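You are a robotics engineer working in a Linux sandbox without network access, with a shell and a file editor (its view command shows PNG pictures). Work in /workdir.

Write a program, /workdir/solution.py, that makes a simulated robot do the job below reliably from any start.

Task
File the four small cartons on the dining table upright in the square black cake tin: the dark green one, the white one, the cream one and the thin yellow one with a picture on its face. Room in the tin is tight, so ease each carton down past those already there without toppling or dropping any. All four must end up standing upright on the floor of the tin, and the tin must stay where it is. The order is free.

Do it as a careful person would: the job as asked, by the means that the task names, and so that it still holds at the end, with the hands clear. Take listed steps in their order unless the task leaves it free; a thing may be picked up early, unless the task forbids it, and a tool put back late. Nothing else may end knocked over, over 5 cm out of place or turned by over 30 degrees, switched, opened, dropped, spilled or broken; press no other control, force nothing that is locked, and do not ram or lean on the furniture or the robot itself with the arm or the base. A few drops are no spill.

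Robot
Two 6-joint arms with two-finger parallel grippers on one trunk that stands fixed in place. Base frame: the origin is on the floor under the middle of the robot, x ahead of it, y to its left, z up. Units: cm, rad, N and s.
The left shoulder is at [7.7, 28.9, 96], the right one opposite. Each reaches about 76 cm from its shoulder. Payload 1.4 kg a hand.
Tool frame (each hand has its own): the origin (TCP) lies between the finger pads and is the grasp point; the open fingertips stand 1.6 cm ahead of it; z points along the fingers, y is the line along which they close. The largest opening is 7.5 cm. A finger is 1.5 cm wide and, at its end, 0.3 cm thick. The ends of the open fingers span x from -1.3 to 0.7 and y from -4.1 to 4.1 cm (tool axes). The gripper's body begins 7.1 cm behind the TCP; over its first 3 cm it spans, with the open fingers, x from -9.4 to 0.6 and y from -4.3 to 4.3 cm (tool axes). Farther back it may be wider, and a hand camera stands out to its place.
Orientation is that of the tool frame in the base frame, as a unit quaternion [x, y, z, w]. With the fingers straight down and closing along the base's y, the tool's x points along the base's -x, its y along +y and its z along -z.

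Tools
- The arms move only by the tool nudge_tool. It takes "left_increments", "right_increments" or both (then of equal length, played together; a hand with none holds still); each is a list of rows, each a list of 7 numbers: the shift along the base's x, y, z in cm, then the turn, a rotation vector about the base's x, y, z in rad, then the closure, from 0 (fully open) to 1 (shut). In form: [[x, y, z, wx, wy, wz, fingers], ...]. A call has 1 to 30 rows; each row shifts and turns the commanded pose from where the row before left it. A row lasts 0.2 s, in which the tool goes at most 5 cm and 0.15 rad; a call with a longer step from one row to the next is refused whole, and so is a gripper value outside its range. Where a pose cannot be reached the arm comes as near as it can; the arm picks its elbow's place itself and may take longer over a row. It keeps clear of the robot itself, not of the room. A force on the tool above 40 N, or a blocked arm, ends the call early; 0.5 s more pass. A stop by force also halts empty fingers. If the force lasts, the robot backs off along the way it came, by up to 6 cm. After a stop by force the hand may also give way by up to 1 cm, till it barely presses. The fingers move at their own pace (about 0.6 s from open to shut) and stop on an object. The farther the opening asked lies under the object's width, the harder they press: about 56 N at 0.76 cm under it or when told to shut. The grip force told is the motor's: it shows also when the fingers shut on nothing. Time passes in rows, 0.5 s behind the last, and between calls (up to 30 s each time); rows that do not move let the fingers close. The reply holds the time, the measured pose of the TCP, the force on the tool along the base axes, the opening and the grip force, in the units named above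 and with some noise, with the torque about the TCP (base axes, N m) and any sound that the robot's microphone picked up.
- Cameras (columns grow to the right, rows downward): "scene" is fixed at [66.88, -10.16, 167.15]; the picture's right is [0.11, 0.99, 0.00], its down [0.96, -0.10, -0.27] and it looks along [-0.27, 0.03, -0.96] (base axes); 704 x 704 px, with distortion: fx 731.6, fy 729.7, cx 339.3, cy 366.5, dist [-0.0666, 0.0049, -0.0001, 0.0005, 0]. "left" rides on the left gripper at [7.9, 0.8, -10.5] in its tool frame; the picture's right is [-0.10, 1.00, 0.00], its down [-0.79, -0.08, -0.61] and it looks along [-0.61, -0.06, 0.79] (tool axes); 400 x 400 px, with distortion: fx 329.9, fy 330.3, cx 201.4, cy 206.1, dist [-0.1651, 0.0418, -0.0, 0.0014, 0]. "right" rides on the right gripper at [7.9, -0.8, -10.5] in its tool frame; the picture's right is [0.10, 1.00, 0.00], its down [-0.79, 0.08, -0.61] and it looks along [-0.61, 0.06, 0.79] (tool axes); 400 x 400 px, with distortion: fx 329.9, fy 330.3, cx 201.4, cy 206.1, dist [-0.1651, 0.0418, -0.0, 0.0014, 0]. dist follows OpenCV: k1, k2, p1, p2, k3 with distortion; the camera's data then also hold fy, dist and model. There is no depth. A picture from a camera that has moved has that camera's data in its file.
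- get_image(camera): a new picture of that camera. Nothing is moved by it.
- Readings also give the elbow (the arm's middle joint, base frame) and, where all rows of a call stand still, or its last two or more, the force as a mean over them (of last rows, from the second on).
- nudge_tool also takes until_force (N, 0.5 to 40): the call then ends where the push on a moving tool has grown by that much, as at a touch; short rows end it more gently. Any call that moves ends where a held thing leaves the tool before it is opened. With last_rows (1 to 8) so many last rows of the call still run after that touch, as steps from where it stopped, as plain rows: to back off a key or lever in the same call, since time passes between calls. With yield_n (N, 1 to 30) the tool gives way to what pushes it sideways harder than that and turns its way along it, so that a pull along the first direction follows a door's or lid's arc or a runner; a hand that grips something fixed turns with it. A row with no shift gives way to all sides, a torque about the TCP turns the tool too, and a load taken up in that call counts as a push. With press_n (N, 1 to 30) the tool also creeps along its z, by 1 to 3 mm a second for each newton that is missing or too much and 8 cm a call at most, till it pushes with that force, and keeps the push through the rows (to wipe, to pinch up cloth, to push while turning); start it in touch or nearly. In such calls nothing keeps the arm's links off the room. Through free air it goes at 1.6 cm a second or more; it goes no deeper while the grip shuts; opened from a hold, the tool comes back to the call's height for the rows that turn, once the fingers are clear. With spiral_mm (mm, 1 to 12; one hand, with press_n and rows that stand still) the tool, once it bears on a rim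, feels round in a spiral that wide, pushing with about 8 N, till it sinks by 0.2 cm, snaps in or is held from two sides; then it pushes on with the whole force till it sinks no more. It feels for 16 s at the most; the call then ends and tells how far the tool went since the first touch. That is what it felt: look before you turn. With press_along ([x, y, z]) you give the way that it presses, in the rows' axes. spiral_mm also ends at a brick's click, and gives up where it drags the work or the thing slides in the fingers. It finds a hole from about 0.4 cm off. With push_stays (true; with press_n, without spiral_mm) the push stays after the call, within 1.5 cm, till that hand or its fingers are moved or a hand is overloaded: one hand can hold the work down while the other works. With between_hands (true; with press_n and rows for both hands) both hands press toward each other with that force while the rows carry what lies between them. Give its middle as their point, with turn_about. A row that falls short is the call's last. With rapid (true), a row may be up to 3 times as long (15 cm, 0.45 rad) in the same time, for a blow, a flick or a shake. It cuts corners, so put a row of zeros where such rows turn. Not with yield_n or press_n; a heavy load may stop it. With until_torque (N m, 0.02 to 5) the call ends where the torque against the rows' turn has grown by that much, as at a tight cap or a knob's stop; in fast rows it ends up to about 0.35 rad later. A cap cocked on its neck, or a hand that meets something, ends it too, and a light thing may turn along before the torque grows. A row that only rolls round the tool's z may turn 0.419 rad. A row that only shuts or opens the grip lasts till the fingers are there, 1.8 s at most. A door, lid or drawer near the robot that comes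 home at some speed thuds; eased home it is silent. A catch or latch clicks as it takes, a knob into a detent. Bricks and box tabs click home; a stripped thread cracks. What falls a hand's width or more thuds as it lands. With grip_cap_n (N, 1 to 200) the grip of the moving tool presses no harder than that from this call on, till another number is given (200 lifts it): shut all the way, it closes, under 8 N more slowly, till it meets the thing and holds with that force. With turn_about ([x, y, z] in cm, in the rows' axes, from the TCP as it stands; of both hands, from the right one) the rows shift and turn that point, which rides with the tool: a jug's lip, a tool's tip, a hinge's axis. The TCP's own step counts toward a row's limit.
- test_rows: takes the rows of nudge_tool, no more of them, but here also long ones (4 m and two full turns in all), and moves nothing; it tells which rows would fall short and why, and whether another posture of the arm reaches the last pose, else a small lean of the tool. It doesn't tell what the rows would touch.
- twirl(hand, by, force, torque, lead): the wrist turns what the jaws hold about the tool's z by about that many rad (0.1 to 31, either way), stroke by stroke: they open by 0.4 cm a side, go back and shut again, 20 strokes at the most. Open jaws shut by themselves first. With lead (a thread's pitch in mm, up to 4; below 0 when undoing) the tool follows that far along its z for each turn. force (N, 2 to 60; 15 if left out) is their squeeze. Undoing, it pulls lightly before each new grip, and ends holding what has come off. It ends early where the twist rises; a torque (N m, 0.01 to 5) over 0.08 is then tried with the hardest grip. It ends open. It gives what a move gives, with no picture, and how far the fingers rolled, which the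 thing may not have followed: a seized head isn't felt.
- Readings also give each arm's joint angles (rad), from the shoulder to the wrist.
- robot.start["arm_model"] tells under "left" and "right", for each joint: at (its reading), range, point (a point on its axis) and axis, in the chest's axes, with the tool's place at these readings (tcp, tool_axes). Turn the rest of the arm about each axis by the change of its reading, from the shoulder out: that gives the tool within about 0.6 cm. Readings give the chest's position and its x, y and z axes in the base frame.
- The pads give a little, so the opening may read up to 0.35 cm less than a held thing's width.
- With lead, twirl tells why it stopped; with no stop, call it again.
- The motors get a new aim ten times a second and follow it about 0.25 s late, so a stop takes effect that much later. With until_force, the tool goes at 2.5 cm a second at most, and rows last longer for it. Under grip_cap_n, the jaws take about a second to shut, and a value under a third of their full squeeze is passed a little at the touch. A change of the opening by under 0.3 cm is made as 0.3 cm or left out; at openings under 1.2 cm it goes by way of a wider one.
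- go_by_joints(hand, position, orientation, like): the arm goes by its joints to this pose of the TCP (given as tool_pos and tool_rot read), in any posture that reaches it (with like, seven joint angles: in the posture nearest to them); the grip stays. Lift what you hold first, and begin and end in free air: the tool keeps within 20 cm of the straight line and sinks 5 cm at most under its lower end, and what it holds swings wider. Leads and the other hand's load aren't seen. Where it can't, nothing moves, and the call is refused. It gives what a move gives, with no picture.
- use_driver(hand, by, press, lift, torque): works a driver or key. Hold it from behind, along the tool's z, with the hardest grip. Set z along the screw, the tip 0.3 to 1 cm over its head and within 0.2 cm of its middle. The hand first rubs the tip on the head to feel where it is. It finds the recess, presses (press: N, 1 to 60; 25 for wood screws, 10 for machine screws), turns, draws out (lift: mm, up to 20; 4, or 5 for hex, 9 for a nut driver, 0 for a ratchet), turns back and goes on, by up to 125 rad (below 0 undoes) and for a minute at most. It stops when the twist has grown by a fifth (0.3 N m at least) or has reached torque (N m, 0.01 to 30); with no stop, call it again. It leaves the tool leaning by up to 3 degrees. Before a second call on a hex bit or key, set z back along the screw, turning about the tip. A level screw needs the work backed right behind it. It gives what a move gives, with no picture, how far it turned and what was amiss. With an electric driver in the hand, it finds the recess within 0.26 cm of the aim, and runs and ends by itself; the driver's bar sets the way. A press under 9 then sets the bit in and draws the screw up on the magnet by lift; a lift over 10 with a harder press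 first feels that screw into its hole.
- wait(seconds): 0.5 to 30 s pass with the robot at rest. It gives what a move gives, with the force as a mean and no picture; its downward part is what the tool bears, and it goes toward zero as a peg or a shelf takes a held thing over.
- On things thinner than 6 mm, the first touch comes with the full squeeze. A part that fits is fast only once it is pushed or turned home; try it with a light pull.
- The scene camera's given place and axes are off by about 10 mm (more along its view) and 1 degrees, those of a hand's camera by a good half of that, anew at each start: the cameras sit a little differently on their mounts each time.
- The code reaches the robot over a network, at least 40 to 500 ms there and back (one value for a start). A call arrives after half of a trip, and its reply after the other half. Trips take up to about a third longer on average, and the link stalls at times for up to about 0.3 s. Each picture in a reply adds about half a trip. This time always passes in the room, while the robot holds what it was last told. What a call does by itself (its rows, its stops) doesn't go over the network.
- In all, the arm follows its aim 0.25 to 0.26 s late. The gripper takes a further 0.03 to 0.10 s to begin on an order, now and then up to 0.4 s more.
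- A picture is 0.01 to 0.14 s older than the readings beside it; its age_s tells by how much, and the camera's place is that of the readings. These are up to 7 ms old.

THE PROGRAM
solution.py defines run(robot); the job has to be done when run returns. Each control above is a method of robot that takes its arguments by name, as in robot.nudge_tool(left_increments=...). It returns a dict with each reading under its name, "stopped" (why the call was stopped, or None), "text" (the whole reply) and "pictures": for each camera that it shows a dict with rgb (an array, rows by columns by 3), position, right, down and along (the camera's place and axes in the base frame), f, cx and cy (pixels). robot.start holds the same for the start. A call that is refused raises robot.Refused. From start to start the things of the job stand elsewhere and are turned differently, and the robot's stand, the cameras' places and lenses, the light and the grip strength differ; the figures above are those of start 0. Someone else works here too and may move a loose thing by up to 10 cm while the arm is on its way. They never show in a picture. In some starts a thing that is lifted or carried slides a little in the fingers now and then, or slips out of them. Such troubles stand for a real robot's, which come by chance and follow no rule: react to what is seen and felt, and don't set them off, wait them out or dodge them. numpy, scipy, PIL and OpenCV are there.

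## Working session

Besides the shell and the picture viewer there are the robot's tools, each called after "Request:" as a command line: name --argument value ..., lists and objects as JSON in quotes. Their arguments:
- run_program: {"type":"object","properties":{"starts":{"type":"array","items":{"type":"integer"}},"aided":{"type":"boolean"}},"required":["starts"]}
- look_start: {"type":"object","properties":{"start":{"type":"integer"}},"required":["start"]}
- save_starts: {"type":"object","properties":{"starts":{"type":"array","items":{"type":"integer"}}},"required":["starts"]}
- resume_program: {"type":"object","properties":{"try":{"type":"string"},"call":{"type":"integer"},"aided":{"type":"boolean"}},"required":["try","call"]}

Start 0 reads:
t: 0.0
left_tool_pos: [31.56, 10.66, 97.85]
left_tool_rot: [0.002, 1.0, -0.005, 0.002]
left_ft_force: [-0.2, 0.0, 0.1]
left_torque: [0.01, -0.04, -0.01]
left_grip_width: 7.49
left_grasp_force: 0.0
left_joint angles: [0.571, 0.318, 0.0, 1.461, 1.354, 1.564, 0.567]
left_elbow: [14.61, 24.49, 121.1]
right_tool_pos: [33.64, -20.54, 97.21]
right_tool_rot: [0.0, 1.0, 0.004, 0.001]
right_ft_force: [0.8, -0.4, -0.1]
right_torque: [0.0, 0.01, -0.04]
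right_grip_width: 7.49
right_grasp_force: 0.2
right_joint angles: [0.283, 0.232, 0.0, 1.595, 1.309, 1.564, 0.283]
right_elbow: [13.78, -27.7, 121.7]
chest position: [0.01, 0.01, 95.97]
chest axes: [[1.0, 0.0, 0.0], [0.0, 1.0, 0.0], [0.0, 0.0, 1.0]]
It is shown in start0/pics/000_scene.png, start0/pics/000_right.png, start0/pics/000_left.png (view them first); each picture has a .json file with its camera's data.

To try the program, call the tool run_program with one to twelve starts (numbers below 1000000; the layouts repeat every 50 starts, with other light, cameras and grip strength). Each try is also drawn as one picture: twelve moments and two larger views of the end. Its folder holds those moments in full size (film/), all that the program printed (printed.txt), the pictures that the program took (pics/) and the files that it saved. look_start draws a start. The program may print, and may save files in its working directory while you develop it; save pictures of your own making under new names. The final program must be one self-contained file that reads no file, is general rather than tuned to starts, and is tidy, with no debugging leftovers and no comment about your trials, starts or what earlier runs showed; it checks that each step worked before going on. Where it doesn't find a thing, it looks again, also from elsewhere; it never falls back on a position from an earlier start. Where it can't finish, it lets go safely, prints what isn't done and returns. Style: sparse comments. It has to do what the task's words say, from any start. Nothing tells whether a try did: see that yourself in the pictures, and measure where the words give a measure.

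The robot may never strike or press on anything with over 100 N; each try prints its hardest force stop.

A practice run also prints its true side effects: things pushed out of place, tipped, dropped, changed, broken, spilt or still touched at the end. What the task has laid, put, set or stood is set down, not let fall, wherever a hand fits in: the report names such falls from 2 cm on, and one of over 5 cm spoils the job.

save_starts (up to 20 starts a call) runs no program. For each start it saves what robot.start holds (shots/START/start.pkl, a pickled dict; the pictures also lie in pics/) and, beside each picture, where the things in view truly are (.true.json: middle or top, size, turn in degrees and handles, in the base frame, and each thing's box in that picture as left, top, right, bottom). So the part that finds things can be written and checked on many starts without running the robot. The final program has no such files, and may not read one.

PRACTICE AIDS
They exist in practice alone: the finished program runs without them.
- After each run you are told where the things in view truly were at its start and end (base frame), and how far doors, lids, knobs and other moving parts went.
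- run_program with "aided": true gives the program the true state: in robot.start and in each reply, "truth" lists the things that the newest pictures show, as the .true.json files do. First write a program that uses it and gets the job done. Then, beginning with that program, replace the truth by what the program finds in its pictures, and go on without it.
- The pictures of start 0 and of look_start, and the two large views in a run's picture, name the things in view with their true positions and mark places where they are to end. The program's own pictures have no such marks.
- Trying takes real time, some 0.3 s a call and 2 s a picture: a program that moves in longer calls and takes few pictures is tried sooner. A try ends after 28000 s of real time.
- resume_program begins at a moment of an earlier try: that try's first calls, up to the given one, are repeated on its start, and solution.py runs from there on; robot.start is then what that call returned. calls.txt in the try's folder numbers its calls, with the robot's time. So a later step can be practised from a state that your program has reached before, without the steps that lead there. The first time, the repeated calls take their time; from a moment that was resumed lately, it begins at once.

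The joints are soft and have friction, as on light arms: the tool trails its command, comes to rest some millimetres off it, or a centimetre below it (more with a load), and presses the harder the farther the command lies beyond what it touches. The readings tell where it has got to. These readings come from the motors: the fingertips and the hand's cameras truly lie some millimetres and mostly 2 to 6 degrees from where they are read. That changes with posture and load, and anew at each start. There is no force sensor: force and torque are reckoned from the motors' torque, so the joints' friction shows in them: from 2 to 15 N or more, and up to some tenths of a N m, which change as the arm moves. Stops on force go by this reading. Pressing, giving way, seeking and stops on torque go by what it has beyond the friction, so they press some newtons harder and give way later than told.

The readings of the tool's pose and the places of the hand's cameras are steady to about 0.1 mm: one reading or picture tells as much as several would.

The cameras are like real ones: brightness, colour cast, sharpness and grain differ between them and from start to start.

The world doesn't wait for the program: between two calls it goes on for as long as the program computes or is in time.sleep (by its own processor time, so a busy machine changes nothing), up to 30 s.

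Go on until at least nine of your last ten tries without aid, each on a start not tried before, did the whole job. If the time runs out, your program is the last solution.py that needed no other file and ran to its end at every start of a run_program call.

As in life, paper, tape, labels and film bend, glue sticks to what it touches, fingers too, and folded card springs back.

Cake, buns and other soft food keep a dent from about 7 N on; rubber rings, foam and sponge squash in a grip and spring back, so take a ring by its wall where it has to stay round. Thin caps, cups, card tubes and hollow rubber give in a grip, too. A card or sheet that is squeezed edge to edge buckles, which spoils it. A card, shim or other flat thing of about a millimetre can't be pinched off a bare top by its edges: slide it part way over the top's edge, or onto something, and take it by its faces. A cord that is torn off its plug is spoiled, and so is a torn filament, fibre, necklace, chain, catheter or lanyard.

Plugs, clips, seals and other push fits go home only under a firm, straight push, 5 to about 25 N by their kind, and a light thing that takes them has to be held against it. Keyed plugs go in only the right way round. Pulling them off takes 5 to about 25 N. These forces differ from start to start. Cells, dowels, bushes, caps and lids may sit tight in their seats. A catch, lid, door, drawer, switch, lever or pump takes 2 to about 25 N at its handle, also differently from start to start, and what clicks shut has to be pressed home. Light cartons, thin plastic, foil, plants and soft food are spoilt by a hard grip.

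```bash
cd /workdir; ls -laR . | head -50; cat start0/pics/*.json; nproc; python3 -c "import sys, cv2, scipy, numpy; print(sys.version, cv2.__version__, scipy.__version__, numpy.__version__)"
```

```text
.:
total 16
drwxr-xr-x  4 agent agent 4096 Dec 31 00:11 .
drwxr-xr-x 22 root  root  4096 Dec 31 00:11 ..
drwxr-xr-x  2 agent agent 4096 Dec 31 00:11 pics
drwxr-xr-x  3 agent agent 4096 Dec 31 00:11 start0

./pics:
total 8
drwxr-xr-x 2 agent agent 4096 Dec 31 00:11 .
drwxr-xr-x 4 agent agent 4096 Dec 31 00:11 ..

./start0:
total 12
drwxr-xr-x 3 agent agent 4096 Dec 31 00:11 .
drwxr-xr-x 4 agent agent 4096 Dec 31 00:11 ..
drwxr-xr-x 2 agent agent 4096 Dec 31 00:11 pics

./start0/pics:
total 1096
drwxr-xr-x 2 agent agent   4096 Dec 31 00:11 .
drwxr-xr-x 3 agent agent   4096 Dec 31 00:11 ..
-rw-r--r-- 1 agent agent    274 Jan  1  1970 000_left.json
-rw-r--r-- 1 agent agent 210253 Jan  1  1970 000_left.png
-rw-r--r-- 1 agent agent    272 Jan  1  1970 000_right.json
-rw-r--r-- 1 agent agent 254364 Jan  1  1970 000_right.png
-rw-r--r-- 1 agent agent    275 Jan  1  1970 000_scene.json
-rw-r--r-- 1 agent agent 628564 Jan  1  1970 000_scene.png
{"position": [23.56, 11.55, 108.31], "right": [0.0977, 0.9952, -0.0122], "down": [0.7855, -0.0696, 0.6149], "along": [0.6111, -0.0697, -0.7885], "f": 329.9, "cx": 201.4, "cy": 206.1, "fy": 330.3, "dist": [-0.1651, 0.0418, -0.0, 0.0014, 0], "model": "radial", "age_s": 0.041}{"position": [25.73, -21.44, 107.67], "right": [-0.0999, 0.995, 0.0067], "down": [0.7864, 0.0748, 0.6132], "along": [0.6097, 0.0666, -0.7898], "f": 329.9, "cx": 201.4, "cy": 206.1, "fy": 330.3, "dist": [-0.1651, 0.0418, -0.0, 0.0014, 0], "model": "radial", "age_s": 0.027}{"position": [66.88, -10.16, 167.15], "right": [0.1051, 0.9945, 0.0], "down": [0.9564, -0.1011, -0.2742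], "along": [-0.2726, 0.0288, -0.9617], "f": 731.6, "cx": 339.3, "cy": 366.5, "fy": 729.7, "dist": [-0.0666, 0.0049, -0.0001, 0.0005, 0], "model": "radial", "age_s": 0.046}2
3.13.15 (main, Aug  5 2026, 12:25:43) [GCC 15.3.0] 4.12.0 1.16.1 2.3.5
```

View /workdir/start0/pics/000_scene.png

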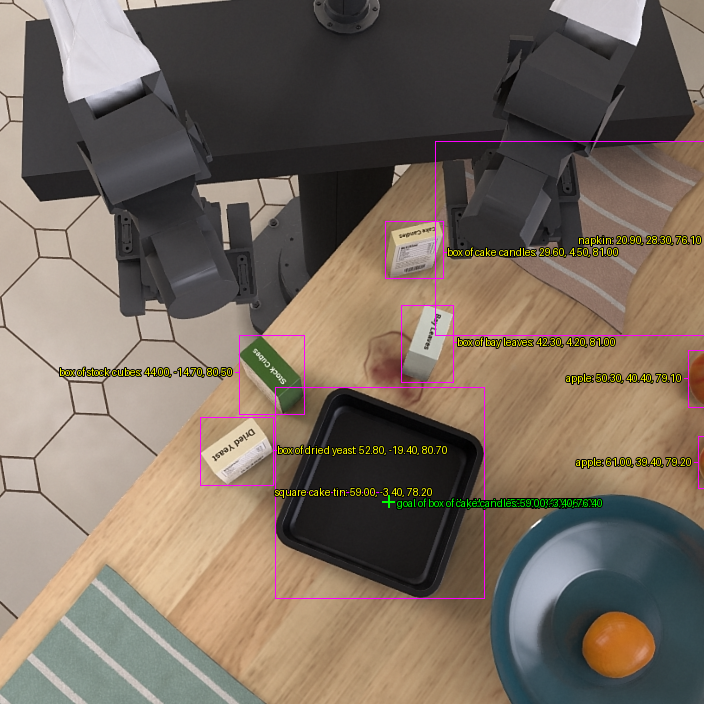

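View /workdir/start0/pics/000_right.png

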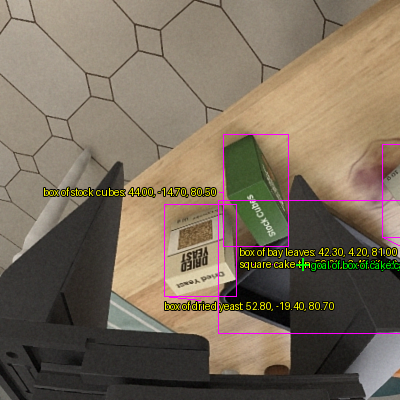

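View /workdir/start0/pics/000_left.png

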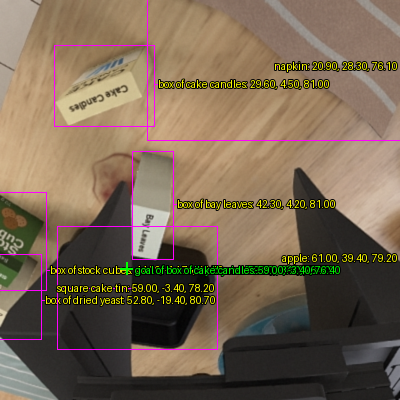

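Request:
save_starts --starts '[0,1,2,3,4,5,6,7,8,9,10,11,12,13,14,15,16,17,18,19]'

```text
shots/0: start.pkl, pics/000_scene.true.json, pics/000_right.true.json, pics/000_left.true.json
shots/1: start.pkl, pics/000_scene.true.json, pics/000_right.true.json, pics/000_left.true.json
shots/2: start.pkl, pics/000_scene.true.json, pics/000_right.true.json, pics/000_left.true.json
shots/3: start.pkl, pics/000_scene.true.json, pics/000_right.true.json, pics/000_left.true.json
shots/4: start.pkl, pics/000_scene.true.json, pics/000_right.true.json, pics/000_left.true.json
shots/5: start.pkl, pics/000_scene.true.json, pics/000_right.true.json, pics/000_left.true.json
shots/6: start.pkl, pics/000_scene.true.json, pics/000_right.true.json, pics/000_left.true.json
shots/7: start.pkl, pics/000_scene.true.json, pics/000_right.true.json, pics/000_left.true.json
shots/8: start.pkl, pics/000_scene.true.json, pics/000_right.true.json, pics/000_left.true.json
shots/9: start.pkl, pics/000_scene.true.json, pics/000_right.true.json, pics/000_left.true.json
shots/10: start.pkl, pics/000_scene.true.json, pics/000_right.true.json, pics/000_left.true.json
shots/11: start.pkl, pics/000_scene.true.json, pics/000_right.true.json, pics/000_left.true.json
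shots/12: start.pkl, pics/000_scene.true.json, pics/000_right.true.json, pics/000_left.true.json
shots/13: start.pkl, pics/000_scene.true.json, pics/000_right.true.json, pics/000_left.true.json
shots/14: start.pkl, pics/000_scene.true.json, pics/000_right.true.json, pics/000_left.true.json
shots/15: start.pkl, pics/000_scene.true.json, pics/000_right.true.json, pics/000_left.true.json
shots/16: start.pkl, pics/000_scene.true.json, pics/000_right.true.json, pics/000_left.true.json
shots/17: start.pkl, pics/000_scene.true.json, pics/000_right.true.json, pics/000_left.true.json
shots/18: start.pkl, pics/000_scene.true.json, pics/000_right.true.json, pics/000_left.true.json
shots/19: start.pkl, pics/000_scene.true.json, pics/000_right.true.json, pics/000_left.true.json
```

```bash
cd /workdir; ls shots/0 shots/0/pics; cat shots/0/pics/000_scene.true.json; echo; python3 -c "
import pickle
s=pickle.load(open('shots/0/start.pkl','rb'))
for k,v in s.items():
    if k=='pictures':
        for c,p in v.items():
            print(c,{a:(b if a!='rgb' else b.shape) for a,b in p.items()})
    else: print(k,':',v)
"
```

```text
shots/0:
pics
start.pkl

shots/0/pics:
000_left.json
000_left.png
000_left.true.json
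000_right.json
000_right.png
000_right.true.json
000_scene.json
000_scene.png
000_scene.true.json
{"time_s": 0.0, "things": [{"name": "box of stock cubes", "centre": [44.0, -14.7, 80.5], "size": [7.0, 3.5, 9.0], "yaw": -144.0, "tilt": 0, "foot_top_z": [76.0, 85.0], "box": [239, 335, 304, 414]}, {"name": "cake tin1", "top": [59.0, -3.4, 76.4], "size": [17.6, 17.6], "yaw": 152.0}, {"name": "box of bay leaves", "centre": [42.3, 4.2, 81.0], "size": [6.0, 3.5, 10.0], "yaw": -27.0, "tilt": 0, "foot_top_z": [76.0, 86.0], "box": [401, 305, 453, 382]}, {"name": "box of dried yeast", "centre": [52.8, -19.4, 80.7], "size": [7.0, 3.0, 9.5], "yaw": -60.0, "tilt": 0, "foot_top_z": [76.0, 85.5], "box": [200, 417, 273, 485]}, {"name": "box of cake candles", "centre": [29.6, 4.5, 81.0], "size": [6.0, 2.0, 10.0], "yaw": -82.0, "tilt": 0, "foot_top_z": [76.0, 86.0], "box": [385, 221, 443, 278]}, {"name": "napkin", "centre": [20.9, 28.3, 76.1], "corners": [[1.6, 26.3, 76.1], [23.6, 8.9, 76.1], [42.2, 30.9, 76.2], [20.0, 48.3, 76.4]], "top_z": 76.4, "own_corners": [[42.2, 30.9, 76.2], [20.0, 48.3, 76.4], [1.6, 26.3, 76.1], [23.6, 8.9, 76.1]], "lies_open": 1.0, "box": [435, 141, 706, 335]}, {"name": "square cake tin", "centre": [59.0, -3.4, 78.2], "size": [19.0, 19.0, 4.5], "yaw": 152.0, "tilt": 0, "foot_top_z": [76.0, 80.5], "box": [275, 387, 484, 598]}, {"name": "apple", "centre": [50.3, 40.4, 79.1], "size": [7.3, 7.3, 6.7], "yaw": 135.0, "tilt": 5, "foot_top_z": [75.4, 82.9], "box": [688, 350, 715, 407]}, {"name": "apple", "centre": [61.0, 39.4, 79.2], "size": [7.2, 7.2, 6.6], "yaw": 136.0, "tilt": 19, "foot_top_z": [74.6, 83.9], "box": [698, 436, 714, 488]}]}
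stopped : None
text : t: 0.0
left_tool_pos: [31.56, 10.66, 97.85]
left_tool_rot: [0.002, 1.0, -0.005, 0.002]
left_ft_force: [-0.2, 0.0, 0.1]
left_torque: [0.01, -0.04, -0.01]
left_grip_width: 7.49
left_grasp_force: 0.0
left_joint angles: [0.571, 0.318, 0.0, 1.461, 1.354, 1.564, 0.567]
left_elbow: [14.61, 24.49, 121.1]
right_tool_pos: [33.64, -20.54, 97.21]
right_tool_rot: [0.0, 1.0, 0.004, 0.001]
right_ft_force: [0.8, -0.4, -0.1]
right_torque: [0.0, 0.01, -0.04]
right_grip_width: 7.49
right_grasp_force: 0.2
right_joint angles: [0.283, 0.232, 0.0, 1.595, 1.309, 1.564, 0.283]
right_elbow: [13.78, -27.7, 121.7]
chest position: [0.01, 0.01, 95.97]
chest axes: [[1.0, 0.0, 0.0], [0.0, 1.0, 0.0], [0.0, 0.0, 1.0]]
t : 0.0
left_tool_pos : [31.56, 10.66, 97.85]
left_tool_rot : [0.002, 1.0, -0.005, 0.002]
left_ft_force : [-0.2, 0.0, 0.1]
left_torque : [0.01, -0.04, -0.01]
left_grip_width : 7.49
left_grasp_force : 0.0
left_joint angles : [0.571, 0.318, 0.0, 1.461, 1.354, 1.564, 0.567]
left_elbow : [14.61, 24.49, 121.1]
right_tool_pos : [33.64, -20.54, 97.21]
right_tool_rot : [0.0, 1.0, 0.004, 0.001]
right_ft_force : [0.8, -0.4, -0.1]
right_torque : [0.0, 0.01, -0.04]
right_grip_width : 7.49
right_grasp_force : 0.2
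right_joint angles : [0.283, 0.232, 0.0, 1.595, 1.309, 1.564, 0.283]
right_elbow : [13.78, -27.7, 121.7]
chest position : [0.01, 0.01, 95.97]
chest axes : [[1.0, 0.0, 0.0], [0.0, 1.0, 0.0], [0.0, 0.0, 1.0]]
scene {'position': array([ 66.88, -10.16, 167.15]), 'right': array([0.1051, 0.9945, 0.    ]), 'down': array([ 0.9564, -0.1011, -0.2742]), 'along': array([-0.2726,  0.0288, -0.9617]), 'f': 731.6, 'cx': 339.3, 'cy': 366.5, 'fy': 729.7, 'dist': array([-0.0666,  0.0049, -0.0001,  0.0005,  0.    ]), 'model': 'radial', 'age_s': 0.046, 'rgb': (704, 704, 3)}
right {'position': array([ 25.73, -21.44, 107.67]), 'right': array([-0.0999,  0.995 ,  0.0067]), 'down': array([0.7864, 0.0748, 0.6132]), 'along': array([ 0.6097,  0.0666, -0.7898]), 'f': 329.9, 'cx': 201.4, 'cy': 206.1, 'fy': 330.3, 'dist': array([-0.1651,  0.0418, -0.    ,  0.0014,  0.    ]), 'model': 'radial', 'age_s': 0.027, 'rgb': (400, 400, 3)}
left {'position': array([ 23.56,  11.55, 108.31]), 'right': array([ 0.0977,  0.9952, -0.0122]), 'down': array([ 0.7855, -0.0696,  0.6149]), 'along': array([ 0.6111, -0.0697, -0.7885]), 'f': 329.9, 'cx': 201.4, 'cy': 206.1, 'fy': 330.3, 'dist': array([-0.1651,  0.0418, -0.    ,  0.0014,  0.    ]), 'model': 'radial', 'age_s': 0.041, 'rgb': (400, 400, 3)}
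arm_model : {'left': {'at': [0.5702, 0.31817, 0.0, 1.46014, 1.3549, 1.56347, 0.56723], 'range': [[-2.58309, 3.01942], [-1.53589, 2.05949], [0.0, 0.0], [0.03491, 3.05433], [-1.53589, 1.53589], [0.03491, 3.10669], [-2.05949, 2.05949]], 'point': [[6.0, 30.0, -4.09], [7.68, 28.92, 0.0], [7.68, 28.92, 0.0], [14.63, 24.46, 25.08], [35.86, 10.85, 25.9], [39.24, 8.69, 18.54], [35.92, 10.78, 14.97]], 'axis': [[0.0, 0.0, -1.0], [0.5398, 0.8418, 0.0], [0.0, 0.0, 0.0], [0.5398, 0.8418, 0.0], [0.5398, 0.8418, 0.0], [0.8418, -0.5397, 0.0085], [-0.0032, 0.0107, 0.9999]], 'slides': [False, False, False, False, False, False, False], 'tcp': [31.56, 10.66, 1.86], 'tool_axes': [[-1.0, 0.003, -0.0033], [0.003, 0.9999, -0.0107], [0.0032, -0.0107, -0.9999]]}, 'right': {'at': [0.28309, 0.23283, 0.0, 1.59593, 1.309, 1.56312, 0.28362], 'range': [[-2.58309, 3.01942], [-1.53589, 2.05949], [0.0, 0.0], [0.03491, 3.05433], [-1.53589, 1.53589], [0.03491, 3.10669], [-2.05949, 2.05949]], 'point': [[6.0, -30.0, -4.09], [7.92, -29.44, 0.0], [7.92, -29.44, 0.0], [13.77, -27.74, 25.69], [37.99, -20.69, 25.24], [41.81, -19.59, 17.85], [38.02, -20.66, 14.31]], 'axis': [[0.0, 0.0, 1.0], [-0.2793, 0.9602, 0.0], [0.0, 0.0, 0.0], [-0.2793, 0.9602, 0.0], [-0.2793, 0.9602, 0.0], [-0.9602, -0.2793, -0.0038], [0.0015, 0.0085, -1.0]], 'slides': [False, False, False, False, False, False, False], 'tcp': [33.64, -20.55, 1.2], 'tool_axes': [[-1.0, 0.0005, -0.0015], [0.0005, 1.0, 0.0085], [0.0015, 0.0085, -1.0]]}}
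```

Request:
save_starts --starts '[20,21,22,23,24,25,26,27,28,29,30,31,32,33,34,35,36,37,38,39]'

```text
shots/20: start.pkl, pics/000_scene.true.json, pics/000_right.true.json, pics/000_left.true.json
shots/21: start.pkl, pics/000_scene.true.json, pics/000_right.true.json, pics/000_left.true.json
shots/22: start.pkl, pics/000_scene.true.json, pics/000_right.true.json, pics/000_left.true.json
shots/23: start.pkl, pics/000_scene.true.json, pics/000_right.true.json, pics/000_left.true.json
shots/24: start.pkl, pics/000_scene.true.json, pics/000_right.true.json, pics/000_left.true.json
shots/25: start.pkl, pics/000_scene.true.json, pics/000_right.true.json, pics/000_left.true.json
shots/26: start.pkl, pics/000_scene.true.json, pics/000_right.true.json, pics/000_left.true.json
shots/27: start.pkl, pics/000_scene.true.json, pics/000_right.true.json, pics/000_left.true.json
shots/28: start.pkl, pics/000_scene.true.json, pics/000_right.true.json, pics/000_left.true.json
shots/29: start.pkl, pics/000_scene.true.json, pics/000_right.true.json, pics/000_left.true.json
shots/30: start.pkl, pics/000_scene.true.json, pics/000_right.true.json, pics/000_left.true.json
shots/31: start.pkl, pics/000_scene.true.json, pics/000_right.true.json, pics/000_left.true.json
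shots/32: start.pkl, pics/000_scene.true.json, pics/000_right.true.json, pics/000_left.true.json
shots/33: start.pkl, pics/000_scene.true.json, pics/000_right.true.json, pics/000_left.true.json
shots/34: start.pkl, pics/000_scene.true.json, pics/000_right.true.json, pics/000_left.true.json
shots/35: start.pkl, pics/000_scene.true.json, pics/000_right.true.json, pics/000_left.true.json
shots/36: start.pkl, pics/000_scene.true.json, pics/000_right.true.json, pics/000_left.true.json
shots/37: start.pkl, pics/000_scene.true.json, pics/000_right.true.json, pics/000_left.true.json
shots/38: start.pkl, pics/000_scene.true.json, pics/000_right.true.json, pics/000_left.true.json
shots/39: start.pkl, pics/000_scene.true.json, pics/000_right.true.json, pics/000_left.true.json
```

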